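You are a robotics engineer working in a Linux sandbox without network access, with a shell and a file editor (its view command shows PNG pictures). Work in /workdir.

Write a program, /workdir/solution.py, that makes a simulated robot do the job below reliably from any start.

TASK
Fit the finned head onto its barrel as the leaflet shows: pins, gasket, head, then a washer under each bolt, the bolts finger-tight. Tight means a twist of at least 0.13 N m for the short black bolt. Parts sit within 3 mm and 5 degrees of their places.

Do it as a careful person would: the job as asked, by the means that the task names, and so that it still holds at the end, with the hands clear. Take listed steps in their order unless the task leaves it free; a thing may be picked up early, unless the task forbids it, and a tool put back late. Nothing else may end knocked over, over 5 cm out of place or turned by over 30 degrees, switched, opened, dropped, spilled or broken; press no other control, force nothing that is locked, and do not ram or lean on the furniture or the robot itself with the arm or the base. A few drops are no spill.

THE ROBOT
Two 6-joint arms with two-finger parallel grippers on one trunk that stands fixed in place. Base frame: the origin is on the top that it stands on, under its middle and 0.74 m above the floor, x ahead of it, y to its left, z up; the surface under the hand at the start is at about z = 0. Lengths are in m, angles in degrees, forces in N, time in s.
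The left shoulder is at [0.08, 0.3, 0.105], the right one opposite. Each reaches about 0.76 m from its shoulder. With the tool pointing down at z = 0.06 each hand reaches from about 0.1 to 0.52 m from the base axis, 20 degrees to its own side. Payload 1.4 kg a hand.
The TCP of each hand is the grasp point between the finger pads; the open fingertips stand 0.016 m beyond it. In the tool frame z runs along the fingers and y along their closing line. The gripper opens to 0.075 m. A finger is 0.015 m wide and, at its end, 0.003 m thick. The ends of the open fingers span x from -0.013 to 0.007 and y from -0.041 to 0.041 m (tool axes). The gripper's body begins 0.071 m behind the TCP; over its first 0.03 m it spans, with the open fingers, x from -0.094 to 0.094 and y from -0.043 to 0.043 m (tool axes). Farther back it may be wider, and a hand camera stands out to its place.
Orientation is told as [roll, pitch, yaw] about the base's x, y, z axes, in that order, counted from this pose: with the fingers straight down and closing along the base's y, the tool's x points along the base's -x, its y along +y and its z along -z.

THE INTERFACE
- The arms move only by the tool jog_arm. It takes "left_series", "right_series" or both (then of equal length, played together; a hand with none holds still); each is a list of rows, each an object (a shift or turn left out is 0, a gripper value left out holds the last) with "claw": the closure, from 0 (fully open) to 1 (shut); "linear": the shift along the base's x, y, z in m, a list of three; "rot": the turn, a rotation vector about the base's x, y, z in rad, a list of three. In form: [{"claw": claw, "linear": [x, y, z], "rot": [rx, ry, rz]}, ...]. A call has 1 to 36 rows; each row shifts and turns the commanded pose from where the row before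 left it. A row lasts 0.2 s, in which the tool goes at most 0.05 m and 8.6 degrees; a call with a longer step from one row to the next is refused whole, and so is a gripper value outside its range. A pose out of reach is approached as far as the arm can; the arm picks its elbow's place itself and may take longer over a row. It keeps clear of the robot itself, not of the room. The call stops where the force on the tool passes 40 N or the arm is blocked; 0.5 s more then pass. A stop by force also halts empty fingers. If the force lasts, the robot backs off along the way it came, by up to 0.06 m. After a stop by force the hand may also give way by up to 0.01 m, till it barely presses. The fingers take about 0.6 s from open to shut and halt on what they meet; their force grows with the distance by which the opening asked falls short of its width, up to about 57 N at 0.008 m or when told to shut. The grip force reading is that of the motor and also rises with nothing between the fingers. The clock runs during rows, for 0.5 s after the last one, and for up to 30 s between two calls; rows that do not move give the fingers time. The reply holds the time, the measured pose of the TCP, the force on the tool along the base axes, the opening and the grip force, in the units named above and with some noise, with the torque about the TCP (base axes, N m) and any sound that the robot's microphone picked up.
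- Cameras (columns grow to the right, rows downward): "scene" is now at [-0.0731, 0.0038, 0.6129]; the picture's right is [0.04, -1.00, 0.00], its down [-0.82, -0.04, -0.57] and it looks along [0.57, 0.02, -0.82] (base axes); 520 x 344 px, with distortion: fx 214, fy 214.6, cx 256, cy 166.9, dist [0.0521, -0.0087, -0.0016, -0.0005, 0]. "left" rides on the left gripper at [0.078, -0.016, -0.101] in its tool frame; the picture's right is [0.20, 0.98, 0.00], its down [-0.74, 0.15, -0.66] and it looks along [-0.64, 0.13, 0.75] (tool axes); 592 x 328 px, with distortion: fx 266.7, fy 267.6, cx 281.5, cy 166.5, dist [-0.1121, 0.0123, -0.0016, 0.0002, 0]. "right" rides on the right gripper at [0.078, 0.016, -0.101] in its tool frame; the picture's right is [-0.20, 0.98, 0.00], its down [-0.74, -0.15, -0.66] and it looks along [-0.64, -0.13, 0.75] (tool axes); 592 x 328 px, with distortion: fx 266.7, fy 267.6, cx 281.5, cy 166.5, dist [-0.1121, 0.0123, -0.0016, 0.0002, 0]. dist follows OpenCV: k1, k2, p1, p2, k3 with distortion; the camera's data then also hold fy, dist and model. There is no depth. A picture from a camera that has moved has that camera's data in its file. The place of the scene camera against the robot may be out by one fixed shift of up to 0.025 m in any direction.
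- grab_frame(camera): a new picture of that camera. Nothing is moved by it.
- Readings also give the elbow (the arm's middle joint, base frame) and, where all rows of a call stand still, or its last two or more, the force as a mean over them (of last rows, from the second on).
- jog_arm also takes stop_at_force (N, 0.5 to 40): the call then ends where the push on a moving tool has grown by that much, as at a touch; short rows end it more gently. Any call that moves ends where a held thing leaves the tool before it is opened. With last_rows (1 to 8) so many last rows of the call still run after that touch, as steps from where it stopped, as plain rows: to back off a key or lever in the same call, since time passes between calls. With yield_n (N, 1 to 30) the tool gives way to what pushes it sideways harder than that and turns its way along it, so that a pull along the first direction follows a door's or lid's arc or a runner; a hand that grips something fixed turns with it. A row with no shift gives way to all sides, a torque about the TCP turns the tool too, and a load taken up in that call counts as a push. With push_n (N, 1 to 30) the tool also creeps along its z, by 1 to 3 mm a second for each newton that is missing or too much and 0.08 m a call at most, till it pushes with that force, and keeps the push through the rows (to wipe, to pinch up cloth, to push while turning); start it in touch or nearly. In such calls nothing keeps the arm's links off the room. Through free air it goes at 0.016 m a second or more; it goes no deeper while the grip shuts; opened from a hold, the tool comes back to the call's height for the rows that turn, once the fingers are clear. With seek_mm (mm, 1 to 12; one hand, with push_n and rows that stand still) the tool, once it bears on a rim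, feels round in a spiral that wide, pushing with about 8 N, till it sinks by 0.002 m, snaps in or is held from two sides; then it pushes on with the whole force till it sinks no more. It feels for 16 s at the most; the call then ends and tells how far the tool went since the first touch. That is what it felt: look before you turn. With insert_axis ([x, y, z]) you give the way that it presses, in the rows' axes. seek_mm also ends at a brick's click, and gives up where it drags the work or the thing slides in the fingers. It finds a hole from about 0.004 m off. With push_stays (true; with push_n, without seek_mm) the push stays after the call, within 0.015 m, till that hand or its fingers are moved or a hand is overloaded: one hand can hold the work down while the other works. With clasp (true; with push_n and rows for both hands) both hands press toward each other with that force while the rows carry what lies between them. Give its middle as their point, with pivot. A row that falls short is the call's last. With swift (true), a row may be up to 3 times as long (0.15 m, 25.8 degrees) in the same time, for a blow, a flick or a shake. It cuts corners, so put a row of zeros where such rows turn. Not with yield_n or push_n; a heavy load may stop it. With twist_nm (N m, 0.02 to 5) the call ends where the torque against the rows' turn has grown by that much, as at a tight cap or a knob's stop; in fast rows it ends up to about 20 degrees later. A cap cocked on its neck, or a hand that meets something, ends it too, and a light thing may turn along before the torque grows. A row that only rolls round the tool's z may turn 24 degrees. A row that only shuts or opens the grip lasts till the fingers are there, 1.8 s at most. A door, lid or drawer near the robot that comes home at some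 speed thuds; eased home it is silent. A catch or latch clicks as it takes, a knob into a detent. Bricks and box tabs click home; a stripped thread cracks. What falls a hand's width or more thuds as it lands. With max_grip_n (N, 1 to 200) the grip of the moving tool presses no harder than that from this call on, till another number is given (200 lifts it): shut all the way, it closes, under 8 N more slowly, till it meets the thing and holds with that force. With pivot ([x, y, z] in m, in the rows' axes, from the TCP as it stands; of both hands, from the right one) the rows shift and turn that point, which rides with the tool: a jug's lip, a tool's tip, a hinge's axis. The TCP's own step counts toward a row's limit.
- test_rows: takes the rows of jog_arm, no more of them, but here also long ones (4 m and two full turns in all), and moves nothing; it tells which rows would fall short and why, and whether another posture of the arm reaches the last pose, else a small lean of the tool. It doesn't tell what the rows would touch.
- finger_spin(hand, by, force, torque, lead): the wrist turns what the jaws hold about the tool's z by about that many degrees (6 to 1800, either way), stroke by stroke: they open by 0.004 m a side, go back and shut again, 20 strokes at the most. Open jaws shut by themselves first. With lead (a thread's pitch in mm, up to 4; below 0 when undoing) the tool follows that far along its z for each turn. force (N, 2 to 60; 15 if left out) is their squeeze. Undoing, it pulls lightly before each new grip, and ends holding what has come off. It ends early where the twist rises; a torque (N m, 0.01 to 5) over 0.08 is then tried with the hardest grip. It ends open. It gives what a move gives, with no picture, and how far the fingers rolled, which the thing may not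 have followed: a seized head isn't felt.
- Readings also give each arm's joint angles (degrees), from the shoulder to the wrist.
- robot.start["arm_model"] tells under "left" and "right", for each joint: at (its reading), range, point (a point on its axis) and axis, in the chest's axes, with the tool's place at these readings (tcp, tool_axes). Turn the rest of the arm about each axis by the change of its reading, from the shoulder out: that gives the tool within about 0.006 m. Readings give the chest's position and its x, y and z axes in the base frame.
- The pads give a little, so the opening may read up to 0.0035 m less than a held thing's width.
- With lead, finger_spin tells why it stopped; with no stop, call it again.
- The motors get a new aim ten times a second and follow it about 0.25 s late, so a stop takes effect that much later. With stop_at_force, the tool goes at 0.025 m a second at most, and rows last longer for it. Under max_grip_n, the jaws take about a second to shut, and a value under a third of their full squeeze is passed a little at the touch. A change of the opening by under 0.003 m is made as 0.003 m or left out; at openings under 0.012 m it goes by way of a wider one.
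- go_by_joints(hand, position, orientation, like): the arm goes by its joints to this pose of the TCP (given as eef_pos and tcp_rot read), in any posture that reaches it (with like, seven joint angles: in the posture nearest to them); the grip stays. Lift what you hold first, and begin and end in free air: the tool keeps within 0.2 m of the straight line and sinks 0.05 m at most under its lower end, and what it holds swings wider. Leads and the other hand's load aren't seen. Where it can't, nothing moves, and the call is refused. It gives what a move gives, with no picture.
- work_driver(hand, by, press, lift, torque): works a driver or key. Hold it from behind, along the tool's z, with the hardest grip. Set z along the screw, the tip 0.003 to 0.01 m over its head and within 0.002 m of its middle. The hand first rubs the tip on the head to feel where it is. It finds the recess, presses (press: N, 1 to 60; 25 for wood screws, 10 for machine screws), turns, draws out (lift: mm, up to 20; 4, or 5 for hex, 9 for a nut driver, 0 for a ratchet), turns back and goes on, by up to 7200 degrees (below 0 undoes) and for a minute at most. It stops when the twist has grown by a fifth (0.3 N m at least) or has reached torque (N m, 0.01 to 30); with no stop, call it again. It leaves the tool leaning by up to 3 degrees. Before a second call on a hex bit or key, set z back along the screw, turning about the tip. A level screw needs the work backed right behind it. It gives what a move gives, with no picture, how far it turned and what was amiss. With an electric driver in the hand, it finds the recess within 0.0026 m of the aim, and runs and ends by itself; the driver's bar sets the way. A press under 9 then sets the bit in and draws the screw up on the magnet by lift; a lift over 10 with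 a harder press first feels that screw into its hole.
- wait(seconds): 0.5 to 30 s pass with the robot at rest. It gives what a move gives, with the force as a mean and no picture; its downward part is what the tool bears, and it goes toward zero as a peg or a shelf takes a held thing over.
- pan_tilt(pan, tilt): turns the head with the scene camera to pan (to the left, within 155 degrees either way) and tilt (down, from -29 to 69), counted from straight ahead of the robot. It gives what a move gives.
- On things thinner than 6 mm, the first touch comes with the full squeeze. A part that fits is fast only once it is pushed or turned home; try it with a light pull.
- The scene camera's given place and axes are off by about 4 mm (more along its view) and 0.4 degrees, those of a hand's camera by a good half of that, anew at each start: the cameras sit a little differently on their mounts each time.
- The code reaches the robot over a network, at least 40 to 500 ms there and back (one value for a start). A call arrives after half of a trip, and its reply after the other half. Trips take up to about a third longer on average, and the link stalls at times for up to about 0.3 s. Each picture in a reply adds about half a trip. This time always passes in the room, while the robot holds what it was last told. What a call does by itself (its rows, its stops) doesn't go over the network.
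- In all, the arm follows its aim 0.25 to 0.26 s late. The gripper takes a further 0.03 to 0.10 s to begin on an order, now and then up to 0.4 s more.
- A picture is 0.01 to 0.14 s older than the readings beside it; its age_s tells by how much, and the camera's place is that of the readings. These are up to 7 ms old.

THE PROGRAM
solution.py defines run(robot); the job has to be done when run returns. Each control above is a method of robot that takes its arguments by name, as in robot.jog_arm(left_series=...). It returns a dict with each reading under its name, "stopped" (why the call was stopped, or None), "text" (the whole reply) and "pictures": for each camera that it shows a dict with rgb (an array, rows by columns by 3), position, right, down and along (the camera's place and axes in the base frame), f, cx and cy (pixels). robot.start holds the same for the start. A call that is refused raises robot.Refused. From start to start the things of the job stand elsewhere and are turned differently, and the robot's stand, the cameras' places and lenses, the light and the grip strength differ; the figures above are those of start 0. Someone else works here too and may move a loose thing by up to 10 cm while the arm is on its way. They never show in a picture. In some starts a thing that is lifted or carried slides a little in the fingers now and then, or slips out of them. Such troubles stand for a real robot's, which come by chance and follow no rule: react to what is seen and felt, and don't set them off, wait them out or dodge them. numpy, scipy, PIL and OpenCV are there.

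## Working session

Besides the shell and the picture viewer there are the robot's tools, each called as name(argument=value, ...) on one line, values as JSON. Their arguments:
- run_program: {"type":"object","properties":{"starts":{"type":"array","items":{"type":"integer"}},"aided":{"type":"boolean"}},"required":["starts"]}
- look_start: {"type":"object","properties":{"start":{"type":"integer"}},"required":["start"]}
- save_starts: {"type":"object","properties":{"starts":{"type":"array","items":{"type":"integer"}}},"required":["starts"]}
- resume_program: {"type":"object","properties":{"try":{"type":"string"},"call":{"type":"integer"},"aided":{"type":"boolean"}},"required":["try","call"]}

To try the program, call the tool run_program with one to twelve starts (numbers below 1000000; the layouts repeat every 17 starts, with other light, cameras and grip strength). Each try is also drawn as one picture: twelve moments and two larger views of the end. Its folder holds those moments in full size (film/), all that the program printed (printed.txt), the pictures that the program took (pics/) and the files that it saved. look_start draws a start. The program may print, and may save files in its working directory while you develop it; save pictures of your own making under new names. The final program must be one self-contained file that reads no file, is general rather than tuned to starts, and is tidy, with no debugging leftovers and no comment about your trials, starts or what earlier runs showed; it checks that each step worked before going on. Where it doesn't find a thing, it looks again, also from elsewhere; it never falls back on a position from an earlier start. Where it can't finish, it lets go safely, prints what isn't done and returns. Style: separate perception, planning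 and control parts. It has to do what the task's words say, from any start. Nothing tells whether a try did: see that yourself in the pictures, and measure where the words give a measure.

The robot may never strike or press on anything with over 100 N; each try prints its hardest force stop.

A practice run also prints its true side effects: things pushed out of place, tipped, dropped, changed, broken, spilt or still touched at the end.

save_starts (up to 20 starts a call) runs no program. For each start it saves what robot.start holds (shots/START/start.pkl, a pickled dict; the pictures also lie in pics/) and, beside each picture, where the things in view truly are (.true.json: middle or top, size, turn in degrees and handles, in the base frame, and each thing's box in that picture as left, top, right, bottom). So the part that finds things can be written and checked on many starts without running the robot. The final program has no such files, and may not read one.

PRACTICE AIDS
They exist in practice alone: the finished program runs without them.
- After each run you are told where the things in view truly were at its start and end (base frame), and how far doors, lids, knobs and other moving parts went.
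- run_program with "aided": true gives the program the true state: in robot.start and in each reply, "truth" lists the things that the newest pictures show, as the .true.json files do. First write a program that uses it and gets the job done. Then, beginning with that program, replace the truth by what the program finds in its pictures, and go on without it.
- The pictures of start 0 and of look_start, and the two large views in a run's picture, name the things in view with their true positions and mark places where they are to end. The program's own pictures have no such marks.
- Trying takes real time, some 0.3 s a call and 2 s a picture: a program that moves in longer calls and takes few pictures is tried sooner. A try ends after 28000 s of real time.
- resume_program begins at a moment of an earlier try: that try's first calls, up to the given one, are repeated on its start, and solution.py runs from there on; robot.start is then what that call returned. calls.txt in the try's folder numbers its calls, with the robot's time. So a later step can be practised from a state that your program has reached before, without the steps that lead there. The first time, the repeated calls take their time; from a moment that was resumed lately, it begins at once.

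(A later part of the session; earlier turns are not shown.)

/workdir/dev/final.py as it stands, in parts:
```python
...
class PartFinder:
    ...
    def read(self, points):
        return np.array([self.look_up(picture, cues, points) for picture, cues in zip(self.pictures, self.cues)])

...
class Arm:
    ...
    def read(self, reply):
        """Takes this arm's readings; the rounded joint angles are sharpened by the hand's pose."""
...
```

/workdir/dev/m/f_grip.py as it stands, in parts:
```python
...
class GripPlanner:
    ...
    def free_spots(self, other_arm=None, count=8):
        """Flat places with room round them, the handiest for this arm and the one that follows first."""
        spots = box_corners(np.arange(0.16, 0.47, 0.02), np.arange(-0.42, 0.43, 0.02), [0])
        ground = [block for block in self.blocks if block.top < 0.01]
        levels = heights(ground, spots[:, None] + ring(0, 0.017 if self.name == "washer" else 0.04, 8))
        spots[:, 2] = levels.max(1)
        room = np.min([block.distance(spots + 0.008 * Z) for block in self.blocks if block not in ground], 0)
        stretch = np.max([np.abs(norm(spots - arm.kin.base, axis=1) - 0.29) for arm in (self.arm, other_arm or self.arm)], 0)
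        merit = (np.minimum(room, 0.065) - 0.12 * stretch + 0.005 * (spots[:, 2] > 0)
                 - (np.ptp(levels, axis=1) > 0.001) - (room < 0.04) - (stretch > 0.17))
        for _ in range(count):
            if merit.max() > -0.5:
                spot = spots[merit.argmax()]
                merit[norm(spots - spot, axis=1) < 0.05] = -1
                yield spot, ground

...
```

```bash
cd /workdir/dev; sed -i 's/np.arange(-0.42, 0.43, 0.02), \[0\])/np.arange(-0.38, 0.39, 0.02), [0])/' m/f_grip.py; cat final.sh; ./final.sh; python3 lint.py final.py | cut -c1-600; grep -n "DEV\|say(\|dev_" final.py | head; head -40 final.py; OMP_NUM_THREADS=1 timeout 500 python3 p4.py 6 2>&1 | tail -22 | cut -c1-150
```

```text
#!/bin/bash
cd /workdir/dev
cat $(for f in $(cat order.txt); do echo m/$f.py; done) | grep -v '# DEV$' > ${1:-final.py}
unused local a edge_directions
unused local b edge_directions
undefined self top 649
unused local yaws find_large
unused local spot find_aslant
unused local masked __init__
unused local board in_rack
unused local point fit
unused local down fit_slipped
unused local outline fit_on_stack
unused local leeway fit_on_stack
unused local local sensitivity
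unused local point passes
unused local room spinning
unused local step slide
unused local deck calibrate
unused local poses survey
unused local core look_again
unused local others look_again
unused local cost plan_strokes
unused globals {'GASKET_HOLDS', 'TIGHT_BOLT_Z', 'run'}
unused methods [] unread attrs []
unknown self attrs set()
"""Fits the finned head onto its barrel: pins, gasket, head, washers, bolts.

Lengths are in metres and angles in degrees. Poses are 4 x 4 matrices.
"""
import contextlib
import copy
import functools
import itertools

import cv2
import numpy as np
from numpy.linalg import inv, norm
from scipy.spatial import ConvexHull
from scipy.spatial.transform import Rotation

MM = 0.001
DEG = np.pi / 180
X, Y, Z = np.eye(3)


class Trouble(Exception):
    """A step did not work out, but may at another try."""


class NoRoom(Trouble):
    """An arm can't get where it is wanted."""


class Failure(Exception):
    """The job can't be finished."""


# ---------------------------------------------------------------- geometry

def frame(rot=None, pos=(0, 0, 0)):
    pose = np.eye(4)
    if rot is not None:
        pose[:3, :3] = rot
    pose[:3, 3] = pos
    return pose
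6 | P l0.1 l0.1 | G l0.7 | H r0.5 | W r1.1 r1.4 r1.0 r1.1 | B r0.4 r0.6 r2.7s>r0.9 r8.0s>r0.9 | S r27 l13 l20 r20 74s/16s
```

```bash
cd /workdir/dev; cat m/g_arm.py | grep -v "# DEV"
```

```text
# ---------------------------------------------------------------- control: one arm

OPEN_WIDTH = 0.075
# By how many degrees a joint trails its aim: at no load, and for each N m of load.
FRICTION, FRICTION_PER_LOAD = np.array([0.33, 0.34, 0.3, 0.55, 0.53, 0.58]), np.array([0, 0.11, 0.1, 0.28, 0.5, 0])
DROOP = np.array([0, 0.15, 0.2, 0.07, 0, 0])
GIVE = np.array([0.72, 0.7, 0.76, 3.5, 6.0, 4.0])     # degrees for each N m
WEIGHTS = {"pin": 0.15, "gasket": 1.0, "head": 5.5, "washer": 0.1, "bolt": 0.35}
KICK_GAIN, LARGEST_NUDGE, LARGEST_EXTRA_KICK = np.array([0.6, 0.6, 0.63, 0.7, 0.62, 0.45]), 3.5, 1.6


class Arm:
    """Moves one arm, whose soft joints stick and lag, and takes its camera's pictures."""

    def __init__(self, robot, side):
        self.robot, self.side = robot, side
        self.kin = Kinematics(side)
        self.reading, self.play = None, np.zeros(6)
        self.read(robot.start)
        self.aim, self.aim_known = self.reading.copy(), False
        self.extra_kick, self.kicked = np.zeros((2, 6)), np.zeros((2, 6), bool)
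        self.fix, self.lens = np.eye(4), None
        self.part, self.partner, self.is_shut = None, None, False

    def note(self, reply):
        """Takes in a reply for both arms, since one that rests may creep."""
        for arm in (self, self.partner):
            arm.read(reply)
        return reply

    def read(self, reply):
        """Takes this arm's readings; the rounded joint angles are sharpened by the hand's pose."""
        def value(name):
            return np.array(reply[f"{self.side}_{name}"], float)

        q = np.delete(value("joint angles"), 2)
        read = frame(Rotation.from_euler("xyz", value("tcp_rot"), degrees=True).as_matrix(), value("eef_pos"))
        weight = 1 / spread(0.05, 0.04)
        rows = np.vstack([self.kin.slopes(q) * weight[:, None], np.eye(6) / 0.04])
        misses = gap(self.kin.nominal(q), read @ FINGERS_DOWN) * weight
        q = q + np.linalg.lstsq(rows, np.r_[misses, np.zeros(6)], rcond=None)[0]
        if self.reading is not None:
            self.play = np.clip(self.play - (q - self.reading), -BACKLASH, BACKLASH)
        self.reading, self.width, self.torque = q, float(value("gripper_width")), value("wrist_torque")

    @property
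    def q(self):
        return self.reading + self.play

    @property
    def pose(self):
        """The hand's pose, with what the last picture has shown to be amiss in this posture."""
        return self.fix @ self.kin.true(self.q)

    def solve(self, pose, margin=0.5):
        q = self.kin.solve(inv(self.fix) @ pose, margin)
        if q is None:
            raise Trouble("a pose is out of the arm's reach")
        return q

    def hulls(self):
        return [place(self.pose, hull) for hull in hand_hulls(self.width)]

    def picture(self, data=None):
        picture = Picture(data or self.robot.grab_frame(camera=self.side)["pictures"][self.side])
        picture.pose, picture.kin, picture.q = self.pose @ self.kin.mount, self.kin, self.q
        picture.hidden = picture.cover(self.hulls())
        self.lens = picture
        return picture

    # -- the joints' aim

    def load(self, q):
        """The torques from the weight of the part in hand, whose pose counts from the hand's."""
        if self.part is None:
            return np.zeros(6)
        frames = self.kin.links(q)
        return WEIGHTS[self.part.name] * self.kin.levers(frames, place(frames[-1] @ self.part.pose, 0.018 * Z))

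    def band(self, q):
        """How far each joint's aim must lead it before it moves."""
        return FRICTION + FRICTION_PER_LOAD * np.abs(self.kin.torques(q) + self.load(q))

    def holding(self, q):
        """The aim at which the joints rest at q with nothing to spare on either side."""
        return q - DROOP - GIVE * self.load(q) + (self.extra_kick[0] - self.extra_kick[1]) / 2

    def dragging(self, q, step):
        return self.holding(q) + self.band(q) * np.clip(step / 0.3, -1, 1)

    def lose_aims(self):
        """Notes that a stop has set the aims of both arms to where they stood."""
        for arm in (self, self.partner):
            arm.aim, arm.aim_known = arm.holding(arm.reading), False

    def forget_kicks(self):
        self.extra_kick[:], self.kicked[:] = 0, False

    def regain_aim(self):
        """Sets the aim afresh after a call that has changed it in a way of its own."""
        if not self.aim_known:
            self.forget_kicks()
            self.aim = np.clip(self.holding(self.reading), LOWER + 1, UPPER - 1)
            pose = self.kin.nominal(self.aim)
            angles = Rotation.from_matrix((pose @ FINGERS_DOWN)[:3, :3]).as_euler("xyz", degrees=True)
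            self.note(self.robot.go_by_joints(hand=self.side, position=list(pose[:3, 3]), orientation=list(angles),
                                              like=list(np.insert(self.aim, 2, 0))))
            self.aim_known = True

    def rows_to(self, start, goal, speed):
        """Rows that carry the joints' aim evenly from start to goal."""
        count = 1
        while True:
            poses = [self.kin.nominal(start + (goal - start) * i / count) for i in range(count + 1)]
            steps = np.array([gap(a, b) for a, b in zip(poses, poses[1:])])
            excess = max(norm(steps[:, :3], axis=1).max() / 0.045, norm(steps[:, 3:], axis=1).max() / 0.14) / speed
            if excess <= 1:
                return [{"linear": list(s[:3]), "rot": list(s[3:])} for s in steps]
            count = max(count + 1, int(count * excess))

    def run(self, way, speed=1.0, width=None, **options):
        """Leads the joints' aim through waypoints; tells why the arm stopped short, if it did."""
        way = [np.clip(q, LOWER + 0.3, UPPER - 0.3) for q in way]
        speeds = np.broadcast_to(speed, len(way))
        rows = [row for a, b, v in zip([self.aim] + way, way, speeds) for row in self.rows_to(a, b, v)]
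        if width is not None:
            self.is_shut = width == 0
            rows[0]["claw"] = float(np.clip(1 - width / OPEN_WIDTH, 0, 1))
        self.aim = way[-1]
        for first in range(0, len(rows), 36):
            reply = self.note(self.robot.jog_arm(**{f"{self.side}_series": rows[first:first + 36]}, **options))
            if reply["stopped"] or "short by" in reply["text"]:
                self.lose_aims()
                return (reply["stopped"] or "fell short of its aim").split(";")[0]
        return None

    def run_through(self, way, speed=1.0, width=None, **options):
        reason = self.run(way, speed, width, **options)
        if reason:
            raise Trouble(f"the arm {reason}")

    # -- moves

    def travel(self, way, speed=0.8, width=None):
        """Goes through free air by joint waypoints."""
        self.regain_aim()
        self.extra_kick *= 0.5
        self.fix, self.kicked[:] = np.eye(4), False
        goal = way[-1]
        step = goal - ([self.reading] + way)[-2]
        slowing = goal - step * min(1, 3 / max(np.abs(step).max(), 1e-6))
        aims = [self.holding(q) for corner in way[:-1] for q in (corner, corner)]
        aims += [self.dragging(slowing, step)] + [self.dragging(goal, step)] * 4 + [self.holding(goal)]
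        self.run_through(aims, [speed] * (len(aims) - 5) + [0.2, 1, 1, 1, 1], width)

    def slide(self, goal, speed=0.2, **options):
        """Moves the hand straight to a pose."""
        self.regain_aim()
        start = self.pose
        step = gap(start, goal)
        way = [self.solve(shift(*step[:3] * share) @ turned_about(start, start[:3, 3], step[3:] * share))
               for share in (0.25, 0.5, 0.75, 1)]
        steps = np.diff([self.q] + way, axis=0) * len(way)
        aims = [self.dragging(q, step) for q, step in zip(way, steps)]
        aims = [self.dragging(self.reading, steps[0])] + aims + [aims[-1]] * 2 + [self.holding(way[-1])]
        self.run_through(aims, [1] + [speed] * len(way) + [1] * 3, **options)

    def rise(self, height):
        """Moves the hand straight up or down; at the edge of its reach, by the shoulder alone."""
        goal = shift(0, 0, height) @ self.pose
        if self.kin.solve(inv(self.fix) @ goal, 1) is None:
            self.lower(-height, 0.2)
        else:
            self.slide(goal)

    def nudge(self, step):
        """Kicks the joints on by small angles, and learns how hard each has to be kicked."""
        start, sign, side = self.reading, np.sign(step), (step < 0).astype(int)
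        beyond = np.minimum(np.abs(step) / KICK_GAIN, np.abs(step) + 0.4) + self.extra_kick.mean(0)
        rest = self.holding(start + step)
        kick = self.holding(start) + sign * (1.1 * self.band(start) + beyond)
        rest[0] += sign[0] * 0.8 * FRICTION[0]
        self.run_through([kick, kick, rest, rest])
        short = (step - (self.reading - start)) * sign
        stuck = (short > 0.75 * np.abs(step)) & (step != 0)
        lesson = np.clip(short, -0.8, 0.8) + 0.08 * stuck
        self.extra_kick[side, range(6)] += lesson
        self.extra_kick[1 - side, range(6)] -= 0.5 * lesson * (np.abs(lesson) > 0.35) * ~self.kicked[1 - side, range(6)]
        self.kicked[side, range(6)] |= step != 0

    def settle(self, goal, at=PINCH, slack=0.5, height_slack=1.5, twist_slack=2.0, rounds=10):
        """Brings a point on the hand within so many millimetres of where a pose would have it.

        Tells whether the hand seems free: a joint that withstands harder kicks than its friction would is held by a touch.
        """
        for _ in range(rounds):
            miss = np.r_[place(goal, at) - place(self.pose, at), gap(self.pose, goal)[3:]] / spread(1, 1)
            if norm(miss[:2]) < slack and abs(miss[2]) < height_slack and abs(miss[5]) < twist_slack:
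                break
            slopes = self.kin.slopes(self.q, at) / spread(1, 1)[:, None]
            step = self.cheapest_step(slopes, miss, np.array([slack, slack, height_slack, 1.2, 1.2, twist_slack]))
            if np.abs(step).max() > LARGEST_NUDGE:
                self.slide(goal)
            else:
                self.nudge(step)
            if self.extra_kick.max() > LARGEST_EXTRA_KICK + np.abs(GIVE * self.load(self.q)).max() / 2:
                self.forget_kicks()
                return False
        return True

    @staticmethod
    def cheapest_step(slopes, miss, slack):
        """The joint step that best cancels a miss, counting how unsurely each joint obeys."""
        scatter = np.array([0.13, 0.16, 0.25, 0.14, 0.09, 0.1])
        slopes, miss = slopes / slack[:, None], miss / slack
        best = np.inf, None
        for used in map(np.array, itertools.product((False, True), repeat=6)):
            if used.any():
                step = np.zeros(6)
                step[used] = np.linalg.lstsq(slopes[:, used], miss, rcond=None)[0]
                unsure = scatter * used * np.clip(0.4 + 2 * np.abs(step), 0, 1.2)
                cost = norm(slopes @ step - miss) ** 2 + norm(slopes * unsure) ** 2
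                best = min(best, (cost, step), key=lambda b: b[0])
        return best[1]

    def lower(self, depth, speed=0.06):
        """Lowers the hand by its shoulder alone, so that it keeps its course; it gives way softly."""
        self.regain_aim()
        step = np.array([0, -depth / self.kin.slopes(self.q, PINCH)[2, 1], 0, 0, 0, 0])
        aim = self.dragging(self.reading + step, step)
        self.run([self.dragging(self.reading, step), aim, aim, aim], [1, speed, 1, 1])

    def feel_for_hole(self):
        """Presses lightly down and feels round till the part in hand sinks."""
        self.note(self.robot.jog_arm(**{f"{self.side}_series": [{}] * 4}, push_n=4, seek_mm=3, insert_axis=[0, 0, -1]))
        self.lose_aims()

    def rest(self):
        """Stops pressing on whatever the hand touches."""
        self.regain_aim()
        self.run([self.holding(self.reading)] * 2)

    def grip(self, width, force=200):
        self.run([self.aim] * 4, width=width, max_grip_n=force)
        return self.width

    def sweep(self, way, width, force=200):
        """Opens or shuts the fingers, and then leads the joints briskly along a curved way."""
        self.regain_aim()
        steps = np.gradient(np.array(way), axis=0)
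        aims = [self.dragging(q, step) for q, step in zip(way, steps)]
        self.run_through([self.aim] + aims + [aims[-1], self.holding(way[-1])], 2.2, width, max_grip_n=force, swift=True)
```

```bash
cd /workdir/dev; cp final.py ../solution.py; cp final.py final_053.py; python3 -c "import ast;ast.parse(open('/workdir/solution.py').read())"; wc -l ../solution.py; grep -n "\.force\|U6\|open(" ../solution.py | head
```

```text
2836 ../solution.py
```

run_program(starts=[149,150,151,152,153,154,155,156,157,158,159,160])

```text
start 149: the program ran to its end; ended at 1581 s after 662 calls; force stops 0; side effects: none; picture: runs/053_start149/film.png
truly, at the start (base frame, m): finned cylinder barrel middle [0.318, 0.015, 0.045], turned 3.0 degrees; locating pin middle [0.298, 0.217, 0.02], turned 74.0 degrees; locating pin middle [0.445, 0.209, 0.02], turned 65.0 degrees; copper head gasket middle [0.365, 0.309, 0.023], turned -82.0 degrees; finned cylinder head middle [0.274, -0.164, 0.036], turned -133.0 degrees; thick washer middle [0.313, -0.297, 0.018], turned -90.0 degrees; thick washer middle [0.313, -0.347, 0.018], turned -90.0 degrees; thick washer middle [0.373, -0.297, 0.018], turned -90.0 degrees; thick washer middle [0.373, -0.347, 0.018], turned -90.0 degrees; short black bolt middle [0.422, -0.131, 0.016], turned -86.0 degrees; short black bolt middle [0.391, -0.217, 0.016], turned 145.0 degrees; short black bolt middle [0.466, -0.132, 0.014], turned 7.0 degrees; short black bolt middle [0.423, -0.33, 0.016], turned 43.0 degrees; gasket board middle [0.369, 0.275, 0.011], turned -82.0 degrees; bolt board middle [0.368, -0.241, 0.019], turned -90.0 degrees; leaflet middle [0.617, 0.036, 0.133], turned -90.0 degrees
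truly, at the end (base frame, m): finned cylinder barrel middle [0.318, 0.015, 0.045], turned 3.0 degrees; copper head gasket middle [0.318, 0.004, 0.091], turned 3.0 degrees; finned cylinder head middle [0.318, 0.015, 0.12], turned 2.0 degrees; thick washer middle [0.282, -0.021, 0.126], turned -41.0 degrees; thick washer middle [0.279, 0.047, 0.126], turned -15.0 degrees; thick washer middle [0.355, 0.051, 0.126], turned -28.0 degrees; short black bolt middle [0.282, -0.021, 0.111], turned 48.0 degrees; short black bolt middle [0.278, 0.047, 0.111], turned 11.0 degrees; short black bolt middle [0.358, -0.017, 0.111], turned -13.0 degrees; short black bolt middle [0.354, 0.051, 0.111], turned 16.0 degrees; gasket board middle [0.369, 0.275, 0.011], turned -82.0 degrees; bolt board middle [0.368, -0.241, 0.019], turned -90.0 degrees; white wiping cloth middle [0.304, -0.673, 0.018], its own corners [[0.345, -0.757, 0.001], [0.268, -0.72, 0.001], [0.257, -0.673, 0.001], [0.34, -0.543, 0.001]], 30% lying open; orange wiping cloth middle [0.065, -0.646, 0.015], its own corners [[0.021, -0.767, 0.01], [0.059, -0.689, 0.001], [0.13, -0.543, 0.001], [0.16, -0.665, 0.001]], 32% lying open
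the job is done

start 150: the program ran to its end; ended at 1459 s after 659 calls; force stops 0; side effects: none; picture: runs/053_start150/film.png
truly, at the start (base frame, m): finned cylinder barrel middle [0.406, 0.087, 0.045], turned -91.0 degrees; locating pin middle [0.337, 0.283, 0.02], turned -155.0 degrees; copper head gasket middle [0.348, 0.37, 0.023], turned -78.0 degrees; finned cylinder head middle [0.35, -0.154, 0.036], turned 164.0 degrees; thick washer middle [0.313, -0.247, 0.018], turned -90.0 degrees; thick washer middle [0.313, -0.297, 0.018], turned -90.0 degrees; thick washer middle [0.373, -0.247, 0.018], turned -90.0 degrees; thick washer middle [0.373, -0.297, 0.018], turned -90.0 degrees; short black bolt middle [0.443, -0.116, 0.037], turned -90.0 degrees; short black bolt middle [0.452, -0.079, 0.016], turned 144.0 degrees; short black bolt middle [0.443, -0.216, 0.037], turned -90.0 degrees; short black bolt middle [0.457, -0.326, 0.013], turned -47.0 degrees; gasket board middle [0.354, 0.335, 0.011], turned -78.0 degrees; bolt board middle [0.368, -0.191, 0.019], turned -90.0 degrees; leaflet middle [0.624, 0.081, 0.133], turned -90.0 degrees; white wiping cloth middle [0.304, -0.623, 0.018], its own corners [[0.345, -0.707, 0.001], [0.268, -0.67, 0.001], [0.257, -0.623, 0.001], [0.34, -0.493, 0.001]], 30% lying open
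truly, at the end (base frame, m): finned cylinder barrel middle [0.406, 0.087, 0.045], turned -91.0 degrees; copper head gasket middle [0.394, 0.087, 0.091], turned -91.0 degrees; finned cylinder head middle [0.406, 0.087, 0.12], turned -91.0 degrees; thick washer middle [0.373, 0.125, 0.126], turned -1.0 degrees; thick washer middle [0.441, 0.125, 0.126], turned -1.0 degrees; thick washer middle [0.439, 0.049, 0.126], turned -61.0 degrees; thick washer middle [0.372, 0.05, 0.126], turned -39.0 degrees; short black bolt middle [0.439, 0.048, 0.111], turned 89.0 degrees; short black bolt middle [0.371, 0.05, 0.111], turned -7.0 degrees; short black bolt middle [0.44, 0.124, 0.111], turned 104.0 degrees; short black bolt middle [0.372, 0.126, 0.111], turned 54.0 degrees; gasket board middle [0.354, 0.335, 0.011], turned -78.0 degrees; white wiping cloth middle [0.304, -0.623, 0.018], its own corners [[0.345, -0.707, 0.001], [0.268, -0.67, 0.001], [0.257, -0.623, 0.001], [0.34, -0.493, 0.001]], 30% lying open; bolt board middle [0.368, -0.191, 0.019], turned -90.0 degrees; orange wiping cloth middle [0.065, -0.596, 0.015], its own corners [[0.021, -0.717, 0.01], [0.059, -0.639, 0.001], [0.13, -0.493, 0.001], [0.16, -0.615, 0.001]], 32% lying open
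trying again, because a washer has been pushed aside
trying again, because the arm stopped in row 12 (left hand): the held thing left the tool
the job is done

start 151: the program ran to its end; ended at 1453 s after 645 calls; force stops 0; side effects: none; picture: runs/053_start151/film.png
truly, at the start (base frame, m): finned cylinder barrel middle [0.333, -0.034, 0.045], turned -74.0 degrees; locating pin middle [0.249, 0.13, 0.02], turned -28.0 degrees; copper head gasket middle [0.305, 0.237, 0.023], turned -87.0 degrees; finned cylinder head middle [0.231, -0.237, 0.036], turned -54.0 degrees; thick washer middle [0.263, -0.347, 0.018], turned -90.0 degrees; thick washer middle [0.263, -0.397, 0.018], turned -90.0 degrees; thick washer middle [0.323, -0.347, 0.018], turned -90.0 degrees; thick washer middle [0.323, -0.397, 0.018], turned -90.0 degrees; short black bolt middle [0.393, -0.216, 0.037], turned -90.0 degrees; short black bolt middle [0.347, -0.213, 0.016], turned -99.0 degrees; short black bolt middle [0.341, -0.294, 0.016], turned -176.0 degrees; short black bolt middle [0.328, -0.249, 0.016], turned 104.0 degrees; bolt board middle [0.318, -0.291, 0.019], turned -90.0 degrees; gasket board middle [0.306, 0.202, 0.011], turned -87.0 degrees; leaflet middle [0.568, -0.066, 0.133], turned -92.0 degrees
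truly, at the end (base frame, m): finned cylinder barrel middle [0.333, -0.034, 0.045], turned -74.0 degrees; copper head gasket middle [0.322, -0.036, 0.091], turned -74.0 degrees; finned cylinder head middle [0.334, -0.034, 0.12], turned -74.0 degrees; thick washer middle [0.356, 0.012, 0.126], turned -14.0 degrees; thick washer middle [0.29, -0.007, 0.126], turned -7.0 degrees; thick washer middle [0.377, -0.061, 0.126], turned -45.0 degrees; thick washer middle [0.31, -0.08, 0.126], turned -35.0 degrees; short black bolt middle [0.376, -0.061, 0.111], turned 95.0 degrees; short black bolt middle [0.311, -0.08, 0.111], turned 3.0 degrees; short black bolt middle [0.29, -0.006, 0.111], turned 13.0 degrees; short black bolt middle [0.356, 0.012, 0.111], turned 8.0 degrees; bolt board middle [0.318, -0.291, 0.019], turned -90.0 degrees; gasket board middle [0.306, 0.202, 0.011], turned -87.0 degrees; white wiping cloth middle [0.254, -0.723, 0.018], its own corners [[0.295, -0.807, 0.001], [0.218, -0.77, 0.001], [0.207, -0.723, 0.001], [0.29, -0.593, 0.001]], 30% lying open
the job is done

start 152: the program ran to its end; ended at 1386 s after 615 calls; force stops 0; side effects: none; picture: runs/053_start152/film.png
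truly, at the start (base frame, m): finned cylinder barrel middle [0.325, 0.096, 0.045], turned 88.0 degrees; locating pin middle [0.373, 0.444, 0.012], turned -118.0 degrees; locating pin middle [0.3, 0.25, 0.02], turned 89.0 degrees; copper head gasket middle [0.369, 0.339, 0.023], turned -90.0 degrees; finned cylinder head middle [0.293, -0.094, 0.036], turned -38.0 degrees; thick washer middle [0.311, -0.239, 0.018], turned -93.0 degrees; thick washer middle [0.308, -0.289, 0.018], turned -93.0 degrees; thick washer middle [0.371, -0.242, 0.018], turned -93.0 degrees; thick washer middle [0.368, -0.292, 0.018], turned -93.0 degrees; short black bolt middle [0.447, -0.115, 0.037], turned -93.0 degrees; short black bolt middle [0.345, -0.344, 0.008], turned -104.0 degrees; short black bolt middle [0.442, -0.215, 0.037], turned -93.0 degrees; short black bolt middle [0.427, -0.307, 0.016], turned -34.0 degrees; gasket board middle [0.368, 0.304, 0.011], turned -90.0 degrees; bolt board middle [0.369, -0.186, 0.019], turned -93.0 degrees; leaflet middle [0.613, 0.057, 0.133], turned -92.0 degrees
truly, at the end (base frame, m): finned cylinder barrel middle [0.325, 0.096, 0.045], turned 88.0 degrees; copper head gasket middle [0.336, 0.096, 0.091], turned 88.0 degrees; finned cylinder head middle [0.325, 0.095, 0.12], turned 88.0 degrees; thick washer middle [0.361, 0.133, 0.126], turned -55.0 degrees; thick washer middle [0.357, 0.057, 0.126], turned -45.0 degrees; thick washer middle [0.292, 0.134, 0.126], turned -46.0 degrees; short black bolt middle [0.292, 0.135, 0.111], turned 100.0 degrees; short black bolt middle [0.357, 0.057, 0.111], turned 51.0 degrees; short black bolt middle [0.289, 0.059, 0.111], turned 119.0 degrees; short black bolt middle [0.36, 0.132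, 0.111], turned 29.0 degrees; gasket board middle [0.368, 0.304, 0.011], turned -90.0 degrees; white wiping cloth middle [0.304, -0.623, 0.018], its own corners [[0.345, -0.707, 0.001], [0.268, -0.67, 0.001], [0.257, -0.623, 0.001], [0.34, -0.493, 0.001]], 30% lying open; bolt board middle [0.369, -0.186, 0.019], turned -93.0 degrees; orange wiping cloth middle [0.065, -0.596, 0.015], its own corners [[0.021, -0.717, 0.01], [0.059, -0.639, 0.001], [0.13, -0.493, 0.001], [0.16, -0.615, 0.001]], 32% lying open
the job is done

start 153: the program ran to its end; ended at 1385 s after 607 calls; force stops 0; side effects: none; picture: runs/053_start153/film.png
truly, at the start (base frame, m): finned cylinder barrel middle [0.321, 0.064, 0.045], turned -163.0 degrees; locating pin middle [0.311, 0.442, 0.012], turned -25.0 degrees; locating pin middle [0.44, 0.215, 0.02], turned 163.0 degrees; copper head gasket middle [0.379, 0.336, 0.023], turned -89.0 degrees; finned cylinder head middle [0.279, -0.151, 0.036], turned 166.0 degrees; thick washer middle [0.313, -0.247, 0.018], turned -90.0 degrees; thick washer middle [0.313, -0.297, 0.018], turned -90.0 degrees; thick washer middle [0.373, -0.247, 0.018], turned -90.0 degrees; thick washer middle [0.373, -0.297, 0.018], turned -90.0 degrees; short black bolt middle [0.443, -0.116, 0.037], turned -90.0 degrees; short black bolt middle [0.443, -0.166, 0.037], turned -90.0 degrees; short black bolt middle [0.425, -0.31, 0.016], turned 56.0 degrees; short black bolt middle [0.54, -0.212, 0.008], turned 44.0 degrees; gasket board middle [0.378, 0.301, 0.011], turned -89.0 degrees; bolt board middle [0.368, -0.191, 0.019], turned -90.0 degrees; leaflet middle [0.609, 0.106, 0.133], turned -89.0 degrees
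truly, at the end (base frame, m): finned cylinder barrel middle [0.321, 0.064, 0.045], turned -163.0 degrees; copper head gasket middle [0.318, 0.075, 0.091], turned -163.0 degrees; finned cylinder head middle [0.321, 0.064, 0.12], turned -163.0 degrees; thick washer middle [0.274, 0.086, 0.126], turned -43.0 degrees; thick washer middle [0.347, 0.108, 0.126], turned -73.0 degrees; thick washer middle [0.294, 0.02, 0.126], turned -43.0 degrees; thick washer middle [0.368, 0.043, 0.126], turned -46.0 degrees; short black bolt middle [0.295, 0.021, 0.111], turned 85.0 degrees; short black bolt middle [0.367, 0.043, 0.111], turned 90.0 degrees; short black bolt middle [0.275, 0.086, 0.111], turned 67.0 degrees; short black bolt middle [0.347, 0.108, 0.111], turned -95.0 degrees; gasket board middle [0.378, 0.301, 0.011], turned -89.0 degrees; white wiping cloth middle [0.304, -0.623, 0.018], its own corners [[0.345, -0.707, 0.001], [0.268, -0.67, 0.001], [0.257, -0.623, 0.001], [0.34, -0.493, 0.001]], 30% lying open; bolt board middle [0.368, -0.191, 0.019], turned -90.0 degrees; orange wiping cloth middle [0.065, -0.596, 0.015], its own corners [[0.021, -0.717, 0.01], [0.059, -0.639, 0.001], [0.13, -0.493, 0.001], [0.16, -0.615, 0.001]], 32% lying open
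trying again, because the arm stopped in row 12 (left hand): the held thing left the tool
the job is done

start 154: the program ran to its end; ended at 1356 s after 603 calls; force stops 0; side effects: none; picture: runs/053_start154/film.png
truly, at the start (base frame, m): finned cylinder barrel middle [0.326, -0.023, 0.045], turned 143.0 degrees; locating pin middle [0.404, 0.158, 0.02], turned -146.0 degrees; locating pin middle [0.451, 0.25, 0.02], turned 133.0 degrees; copper head gasket middle [0.36, 0.249, 0.023], turned -92.0 degrees; finned cylinder head middle [0.354, -0.233, 0.036], turned -90.0 degrees; thick washer middle [0.318, -0.344, 0.018], turned -90.0 degrees; thick washer middle [0.318, -0.394, 0.018], turned -90.0 degrees; thick washer middle [0.378, -0.344, 0.018], turned -90.0 degrees; thick washer middle [0.378, -0.394, 0.018], turned -90.0 degrees; short black bolt middle [0.449, -0.213, 0.037], turned -90.0 degrees; short black bolt middle [0.43, -0.455, 0.008], turned 112.0 degrees; short black bolt middle [0.448, -0.313, 0.037], turned -90.0 degrees; short black bolt middle [0.448, -0.363, 0.037], turned -90.0 degrees; bolt board middle [0.373, -0.288, 0.019], turned -90.0 degrees; gasket board middle [0.358, 0.215, 0.011], turned -92.0 degrees; leaflet middle [0.607, -0.017, 0.133], turned -92.0 degrees
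truly, at the end (base frame, m): finned cylinder barrel middle [0.326, -0.023, 0.045], turned 143.0 degrees; copper head gasket middle [0.332, -0.014, 0.091], turned 142.0 degrees; finned cylinder head middle [0.325, -0.023, 0.12], turned 142.0 degrees; thick washer middle [0.376, -0.019, 0.126], turned -32.0 degrees; thick washer middle [0.317, 0.027, 0.126], turned -17.0 degrees; thick washer middle [0.275, -0.027, 0.126], turned -30.0 degrees; thick washer middle [0.335, -0.073, 0.126], turned -29.0 degrees; short black bolt middle [0.275, -0.027, 0.111], turned 115.0 degrees; short black bolt middle [0.316, 0.027, 0.111], turned 114.0 degrees; short black bolt middle [0.335, -0.073, 0.111], turned 103.0 degrees; short black bolt middle [0.377, -0.019, 0.111], turned 138.0 degrees; bolt board middle [0.373, -0.288, 0.019], turned -90.0 degrees; gasket board middle [0.358, 0.215, 0.011], turned -92.0 degrees; white wiping cloth middle [0.304, -0.723, 0.018], its own corners [[0.345, -0.807, 0.001], [0.268, -0.77, 0.001], [0.257, -0.723, 0.001], [0.34, -0.593, 0.001]], 30% lying open
trying again, because the arm stopped in row 7 (right hand): the held thing left the tool
the job is done

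start 155: the program ran to its end; ended at 1607 s after 697 calls; force stops 0; side effects: none; picture: runs/053_start155/film.png
truly, at the start (base frame, m): finned cylinder barrel middle [0.347, 0.069, 0.045], turned -68.0 degrees; locating pin middle [0.412, 0.352, 0.02], turned -3.0 degrees; locating pin middle [0.342, 0.435, 0.012], turned -156.0 degrees; copper head gasket middle [0.319, 0.339, 0.023], turned -90.0 degrees; finned cylinder head middle [0.258, -0.133, 0.036], turned 36.0 degrees; thick washer middle [0.263, -0.247, 0.018], turned -90.0 degrees; thick washer middle [0.263, -0.297, 0.018], turned -90.0 degrees; thick washer middle [0.323, -0.247, 0.018], turned -90.0 degrees; thick washer middle [0.323, -0.297, 0.018], turned -90.0 degrees; short black bolt middle [0.363, -0.205, 0.016], turned 120.0 degrees; short black bolt middle [0.355, -0.115, 0.016], turned -179.0 degrees; short black bolt middle [0.392, -0.354, 0.008], turned -113.0 degrees; short black bolt middle [0.37, -0.269, 0.016], turned 36.0 degrees; gasket board middle [0.318, 0.304, 0.011], turned -90.0 degrees; bolt board middle [0.318, -0.191, 0.019], turned -90.0 degrees; leaflet middle [0.58, -0.022, 0.133], turned -90.0 degrees
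truly, at the end (base frame, m): finned cylinder barrel middle [0.347, 0.069, 0.045], turned -68.0 degrees; copper head gasket middle [0.337, 0.065, 0.091], turned -69.0 degrees; finned cylinder head middle [0.347, 0.069, 0.12], turned -69.0 degrees; thick washer middle [0.302, 0.092, 0.126], turned 16.0 degrees; thick washer middle [0.329, 0.021, 0.126], turned -31.0 degrees; thick washer middle [0.392, 0.046, 0.126], turned -57.0 degrees; thick washer middle [0.365, 0.116, 0.126], turned -50.0 degrees; short black bolt middle [0.301, 0.092, 0.111], turned 65.0 degrees; short black bolt middle [0.365, 0.117, 0.111], turned -9.0 degrees; short black bolt middle [0.393, 0.046, 0.111], turned -81.0 degrees; short black bolt middle [0.329, 0.021, 0.111], turned 18.0 degrees; gasket board middle [0.318, 0.304, 0.011], turned -90.0 degrees; white wiping cloth middle [0.254, -0.623, 0.018], its own corners [[0.295, -0.707, 0.001], [0.218, -0.67, 0.001], [0.207, -0.623, 0.001], [0.29, -0.493, 0.001]], 30% lying open; bolt board middle [0.317, -0.19, 0.019], turned -90.0 degrees; orange wiping cloth middle [0.015, -0.596, 0.015], its own corners [[-0.029, -0.717, 0.01], [0.009, -0.639, 0.001], [0.08, -0.493, 0.001], [0.11, -0.615, 0.001]], 32% lying open
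trying again, because the arm stopped in row 7 (left hand): the held thing left the tool
trying again, because the hand doesn't get to the bolt
trying again, because the fingers didn't close on the bolt as planned
the job is done

start 156: the program ran to its end; ended at 2024 s after 926 calls; force stops 0; side effects: none; picture: runs/053_start156/film.png
truly, at the start (base frame, m): finned cylinder barrel middle [0.218, 0.115, 0.045], turned 164.0 degrees; locating pin middle [0.334, 0.435, 0.02], turned -13.0 degrees; locating pin middle [0.349, 0.483, 0.012], turned 41.0 degrees; copper head gasket middle [0.255, 0.375, 0.023], turned -83.0 degrees; finned cylinder head middle [0.216, -0.082, 0.036], turned -2.0 degrees; thick washer middle [0.213, -0.197, 0.018], turned -90.0 degrees; thick washer middle [0.213, -0.247, 0.018], turned -90.0 degrees; thick washer middle [0.273, -0.197, 0.018], turned -90.0 degrees; thick washer middle [0.273, -0.247, 0.018], turned -90.0 degrees; short black bolt middle [0.363, -0.039, 0.016], turned 115.0 degrees; short black bolt middle [0.306, -0.189, 0.02], turned 65.0 degrees; short black bolt middle [0.303, -0.096, 0.016], turned 50.0 degrees; short black bolt middle [0.343, -0.261, 0.016], turned 153.0 degrees; gasket board middle [0.258, 0.34, 0.011], turned -83.0 degrees; bolt board middle [0.268, -0.141, 0.019], turned -90.0 degrees; leaflet middle [0.511, 0.01, 0.133], turned -88.0 degrees
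truly, at the end (base frame, m): finned cylinder barrel middle [0.218, 0.115, 0.045], turned 164.0 degrees; copper head gasket middle [0.22, 0.126, 0.091], turned 164.0 degrees; finned cylinder head middle [0.218, 0.116, 0.12], turned 164.0 degrees; thick washer middle [0.264, 0.137, 0.126], turned 118.0 degrees; thick washer middle [0.191, 0.157, 0.126], turned 28.0 degrees; thick washer middle [0.246, 0.071, 0.126], turned -28.0 degrees; thick washer middle [0.172, 0.092, 0.126], turned -14.0 degrees; short black bolt middle [0.19, 0.158, 0.111], turned 24.0 degrees; short black bolt middle [0.264, 0.137, 0.111], turned 34.0 degrees; short black bolt middle [0.245, 0.072, 0.111], turned 33.0 degrees; short black bolt middle [0.172, 0.092, 0.111], turned 38.0 degrees; gasket board middle [0.258, 0.34, 0.011], turned -83.0 degrees; white wiping cloth middle [0.204, -0.573, 0.018], its own corners [[0.245, -0.657, 0.001], [0.168, -0.62, 0.001], [0.157, -0.573, 0.001], [0.24, -0.443, 0.001]], 30% lying open; bolt board middle [0.268, -0.141, 0.019], turned -90.0 degrees
trying again, because the arm stopped in row 6 (left hand): the held thing left the tool
the job is done

start 157: the program ran to its end; ended at 1520 s after 625 calls; force stops 0; side effects: none; picture: runs/053_start157/film.png
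truly, at the start (base frame, m): finned cylinder barrel middle [0.34, 0.033, 0.045], turned -178.0 degrees; locating pin middle [0.385, 0.194, 0.013], turned -76.0 degrees; locating pin middle [0.391, 0.311, 0.02], turned -80.0 degrees; copper head gasket middle [0.296, 0.286, 0.023], turned -76.0 degrees; finned cylinder head middle [0.264, -0.157, 0.036], turned 32.0 degrees; thick washer middle [0.26, -0.277, 0.018], turned -91.0 degrees; thick washer middle [0.259, -0.327, 0.018], turned -91.0 degrees; thick washer middle [0.32, -0.278, 0.018], turned -91.0 degrees; thick washer middle [0.319, -0.328, 0.018], turned -91.0 degrees; short black bolt middle [0.392, -0.148, 0.037], turned -91.0 degrees; short black bolt middle [0.365, -0.323, 0.016], turned 105.0 degrees; short black bolt middle [0.286, -0.388, 0.008], turned -32.0 degrees; short black bolt middle [0.363, -0.241, 0.016], turned 80.0 degrees; bolt board middle [0.316, -0.222, 0.019], turned -91.0 degrees; gasket board middle [0.304, 0.252, 0.011], turned -76.0 degrees; leaflet middle [0.569, -0.024, 0.133], turned -94.0 degrees
truly, at the end (base frame, m): finned cylinder barrel middle [0.34, 0.033, 0.045], turned -178.0 degrees; copper head gasket middle [0.339, 0.044, 0.091], turned -178.0 degrees; finned cylinder head middle [0.341, 0.033, 0.12], turned -179.0 degrees; thick washer middle [0.301, 0.065, 0.126], turned -74.0 degrees; thick washer middle [0.379, 0.0, 0.126], turned -94.0 degrees; thick washer middle [0.377, 0.067, 0.126], turned -53.0 degrees; thick washer middle [0.302, -0.002, 0.126], turned -42.0 degrees; short black bolt middle [0.303, -0.003, 0.111], turned 81.0 degrees; short black bolt middle [0.377, 0.068, 0.111], turned 13.0 degrees; short black bolt middle [0.379, 0.0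, 0.111], turned 1.0 degrees; short black bolt middle [0.301, 0.065, 0.111], turned 47.0 degrees; gasket board middle [0.304, 0.252, 0.011], turned -76.0 degrees; bolt board middle [0.316, -0.222, 0.019], turned -91.0 degrees; white wiping cloth middle [0.254, -0.673, 0.018], its own corners [[0.295, -0.757, 0.001], [0.218, -0.72, 0.001], [0.207, -0.673, 0.001], [0.29, -0.543, 0.001]], 30% lying open
trying again, because the fingers don't hold the bolt's head
the job is done

start 158: the program ran to its end; ended at 1474 s after 678 calls; force stops 0; side effects: none; picture: runs/053_start158/film.png
truly, at the start (base frame, m): finned cylinder barrel middle [0.316, 0.07, 0.045], turned -106.0 degrees; locating pin middle [0.434, 0.343, 0.02], turned 176.0 degrees; copper head gasket middle [0.331, 0.375, 0.023], turned -82.0 degrees; finned cylinder head middle [0.313, -0.145, 0.036], turned -94.0 degrees; thick washer middle [0.313, -0.247, 0.018], turned -90.0 degrees; thick washer middle [0.313, -0.297, 0.018], turned -90.0 degrees; thick washer middle [0.373, -0.247, 0.018], turned -90.0 degrees; thick washer middle [0.373, -0.297, 0.018], turned -90.0 degrees; short black bolt middle [0.413, -0.096, 0.016], turned 60.0 degrees; short black bolt middle [0.443, -0.166, 0.037], turned -90.0 degrees; short black bolt middle [0.443, -0.216, 0.037], turned -90.0 degrees; short black bolt middle [0.428, -0.326, 0.013], turned -49.0 degrees; gasket board middle [0.335, 0.34, 0.011], turned -82.0 degrees; bolt board middle [0.368, -0.191, 0.019], turned -90.0 degrees; leaflet middle [0.629, 0.031, 0.133], turned -90.0 degrees; white wiping cloth middle [0.304, -0.623, 0.018], its own corners [[0.345, -0.707, 0.001], [0.268, -0.67, 0.001], [0.257, -0.623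, 0.001], [0.34, -0.493, 0.001]], 30% lying open
truly, at the end (base frame, m): finned cylinder barrel middle [0.316, 0.07, 0.045], turned -106.0 degrees; copper head gasket middle [0.306, 0.073, 0.091], turned -106.0 degrees; finned cylinder head middle [0.316, 0.07, 0.12], turned -106.0 degrees; thick washer middle [0.295, 0.116, 0.126], turned -47.0 degrees; thick washer middle [0.273, 0.043, 0.126], turned -37.0 degrees; thick washer middle [0.339, 0.023, 0.126], turned -44.0 degrees; thick washer middle [0.359, 0.097, 0.126], turned -34.0 degrees; short black bolt middle [0.273, 0.042, 0.111], turned 4.0 degrees; short black bolt middle [0.359, 0.097, 0.111], turned 98.0 degrees; short black bolt middle [0.339, 0.024, 0.111], turned 105.0 degrees; short black bolt middle [0.294, 0.115, 0.111], turned -52.0 degrees; gasket board middle [0.335, 0.341, 0.011], turned -82.0 degrees; white wiping cloth middle [0.304, -0.623, 0.018], its own corners [[0.345, -0.707, 0.001], [0.268, -0.67, 0.001], [0.257, -0.623, 0.001], [0.34, -0.493, 0.001]], 30% lying open; bolt board middle [0.368, -0.191, 0.019], turned -90.0 degrees; orange wiping cloth middle [0.065, -0.596, 0.015], its own corners [[0.021, -0.717, 0.01], [0.059, -0.639, 0.001], [0.13, -0.493, 0.001], [0.16, -0.615, 0.001]], 32% lying open
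trying again, because the arm stopped in row 11 (right hand): the held thing left the tool
the job is done

start 159: the program ran to its end; ended at 1642 s after 634 calls; force stops 0; side effects: none; picture: runs/053_start159/film.png
truly, at the start (base frame, m): finned cylinder barrel middle [0.358, 0.019, 0.045], turned -90.0 degrees; locating pin middle [0.378, 0.196, 0.02], turned 69.0 degrees; copper head gasket middle [0.367, 0.279, 0.023], turned -81.0 degrees; finned cylinder head middle [0.277, -0.178, 0.036], turned 123.0 degrees; thick washer middle [0.313, -0.297, 0.018], turned -90.0 degrees; thick washer middle [0.313, -0.347, 0.018], turned -90.0 degrees; thick washer middle [0.373, -0.297, 0.018], turned -90.0 degrees; thick washer middle [0.373, -0.347, 0.018], turned -90.0 degrees; short black bolt middle [0.443, -0.166, 0.037], turned -90.0 degrees; short black bolt middle [0.443, -0.216, 0.037], turned -90.0 degrees; short black bolt middle [0.431, -0.366, 0.016], turned -52.0 degrees; short black bolt middle [0.419, -0.3, 0.016], turned 3.0 degrees; gasket board middle [0.371, 0.244, 0.011], turned -81.0 degrees; bolt board middle [0.368, -0.241, 0.019], turned -90.0 degrees; leaflet middle [0.625, -0.025, 0.133], turned -91.0 degrees; white wiping cloth middle [0.304, -0.673, 0.018], its own corners [[0.345, -0.757, 0.001], [0.268, -0.72, 0.001], [0.257, -0.673, 0.001], [0.34, -0.543, 0.001]], 30% lying open
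truly, at the end (base frame, m): finned cylinder barrel middle [0.358, 0.019, 0.045], turned -90.0 degrees; copper head gasket middle [0.347, 0.02, 0.091], turned -90.0 degrees; finned cylinder head middle [0.358, 0.02, 0.12], turned -90.0 degrees; thick washer middle [0.324, 0.057, 0.126], turned -30.0 degrees; thick washer middle [0.392, -0.02, 0.126], turned -33.0 degrees; thick washer middle [0.391, 0.057, 0.126], turned -30.0 degrees; short black bolt middle [0.392, -0.019, 0.111], turned 82.0 degrees; short black bolt middle [0.392, 0.057, 0.111], turned 113.0 degrees; short black bolt middle [0.324, 0.057, 0.111], turned 52.0 degrees; short black bolt middle [0.324, -0.019, 0.111], turned -10.0 degrees; gasket board middle [0.371, 0.244, 0.011], turned -81.0 degrees; bolt board middle [0.368, -0.241, 0.019], turned -90.0 degrees; white wiping cloth middle [0.304, -0.673, 0.018], its own corners [[0.345, -0.757, 0.001], [0.268, -0.72, 0.001], [0.257, -0.673, 0.001], [0.34, -0.543, 0.001]], 30% lying open; orange wiping cloth middle [0.065, -0.646, 0.015], its own corners [[0.021, -0.767, 0.01], [0.059, -0.689, 0.001], [0.13, -0.543, 0.001], [0.16, -0.665, 0.001]], 32% lying open
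the job is done

start 160: the program ran to its end; ended at 2066 s after 932 calls; force stops 0; side effects: none; picture: runs/053_start160/film.png
truly, at the start (base frame, m): finned cylinder barrel middle [0.277, 0.073, 0.045], turned 18.0 degrees; locating pin middle [0.185, 0.234, 0.02], turned 34.0 degrees; locating pin middle [0.328, 0.415, 0.012], turned -12.0 degrees; copper head gasket middle [0.269, 0.339, 0.023], turned -90.0 degrees; finned cylinder head middle [0.187, -0.126, 0.036], turned 117.0 degrees; thick washer middle [0.213, -0.247, 0.018], turned -90.0 degrees; thick washer middle [0.213, -0.297, 0.018], turned -90.0 degrees; thick washer middle [0.273, -0.247, 0.018], turned -90.0 degrees; thick washer middle [0.273, -0.297, 0.018], turned -90.0 degrees; short black bolt middle [0.308, -0.094, 0.016], turned 76.0 degrees; short black bolt middle [0.404, -0.102, 0.008], turned 161.0 degrees; short black bolt middle [0.343, -0.216, 0.037], turned -90.0 degrees; short black bolt middle [0.264, -0.346, 0.008], turned -44.0 degrees; gasket board middle [0.268, 0.304, 0.011], turned -90.0 degrees; bolt board middle [0.268, -0.191, 0.019], turned -90.0 degrees; leaflet middle [0.521, 0.027, 0.133], turned -87.0 degrees
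truly, at the end (base frame, m): finned cylinder barrel middle [0.277, 0.073, 0.045], turned 18.0 degrees; copper head gasket middle [0.28, 0.063, 0.091], turned 18.0 degrees; finned cylinder head middle [0.277, 0.073, 0.12], turned 18.0 degrees; thick washer middle [0.324, 0.053, 0.126], turned -2.0 degrees; thick washer middle [0.302, 0.118, 0.126], turned 9.0 degrees; short black bolt middle [0.251, 0.029, 0.111], turned 119.0 degrees; short black bolt middle [0.324, 0.053, 0.111], turned -147.0 degrees; short black bolt middle [0.302, 0.117, 0.111], turned 134.0 degrees; short black bolt middle [0.23, 0.094, 0.111], turned 16.0 degrees; gasket board middle [0.268, 0.304, 0.011], turned -90.0 degrees; bolt board middle [0.268, -0.191, 0.019], turned -90.0 degrees; white wiping cloth middle [0.204, -0.623, 0.018], its own corners [[0.245, -0.707, 0.001], [0.168, -0.67, 0.001], [0.157, -0.623, 0.001], [0.24, -0.493, 0.001]], 30% lying open
trying again, because the hand doesn't get to the bolt
trying again, because the bolt can't be brought over its seat
trying again, because the arm stopped in row 8 (left hand): the held thing left the tool
trying again, because the arm stopped in row 14 (right hand): the held thing left the tool
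trying again, because the arm stopped in row 12 (left hand): the held thing left the tool
the job is done
```

```bash
cd /workdir/runs; ls 053_start156 | head; ls 053_start156/pics | wc -l; head -5 053_start156/calls.txt | cut -c1-200; for s in 156 160; do echo == $s; grep -n "left the tool" 053_start$s/calls.txt | cut -c1-160; done; rm -f ../v/a.png; python3 - <<'E'
import cv2,glob,numpy as np
im=cv2.imread('/workdir/runs/053_start160/film.png'); print(im.shape)
E
```

```text
calls.txt
film
film.png
pics
printed.txt
solution.py
286
1 0.9 s go_by_joints
2 4.3 s jog_arm
3 4.7 s grab_frame
4 6.7 s jog_arm
5 7.0 s grab_frame
== 156
== 160
(1000, 1280, 3)
```

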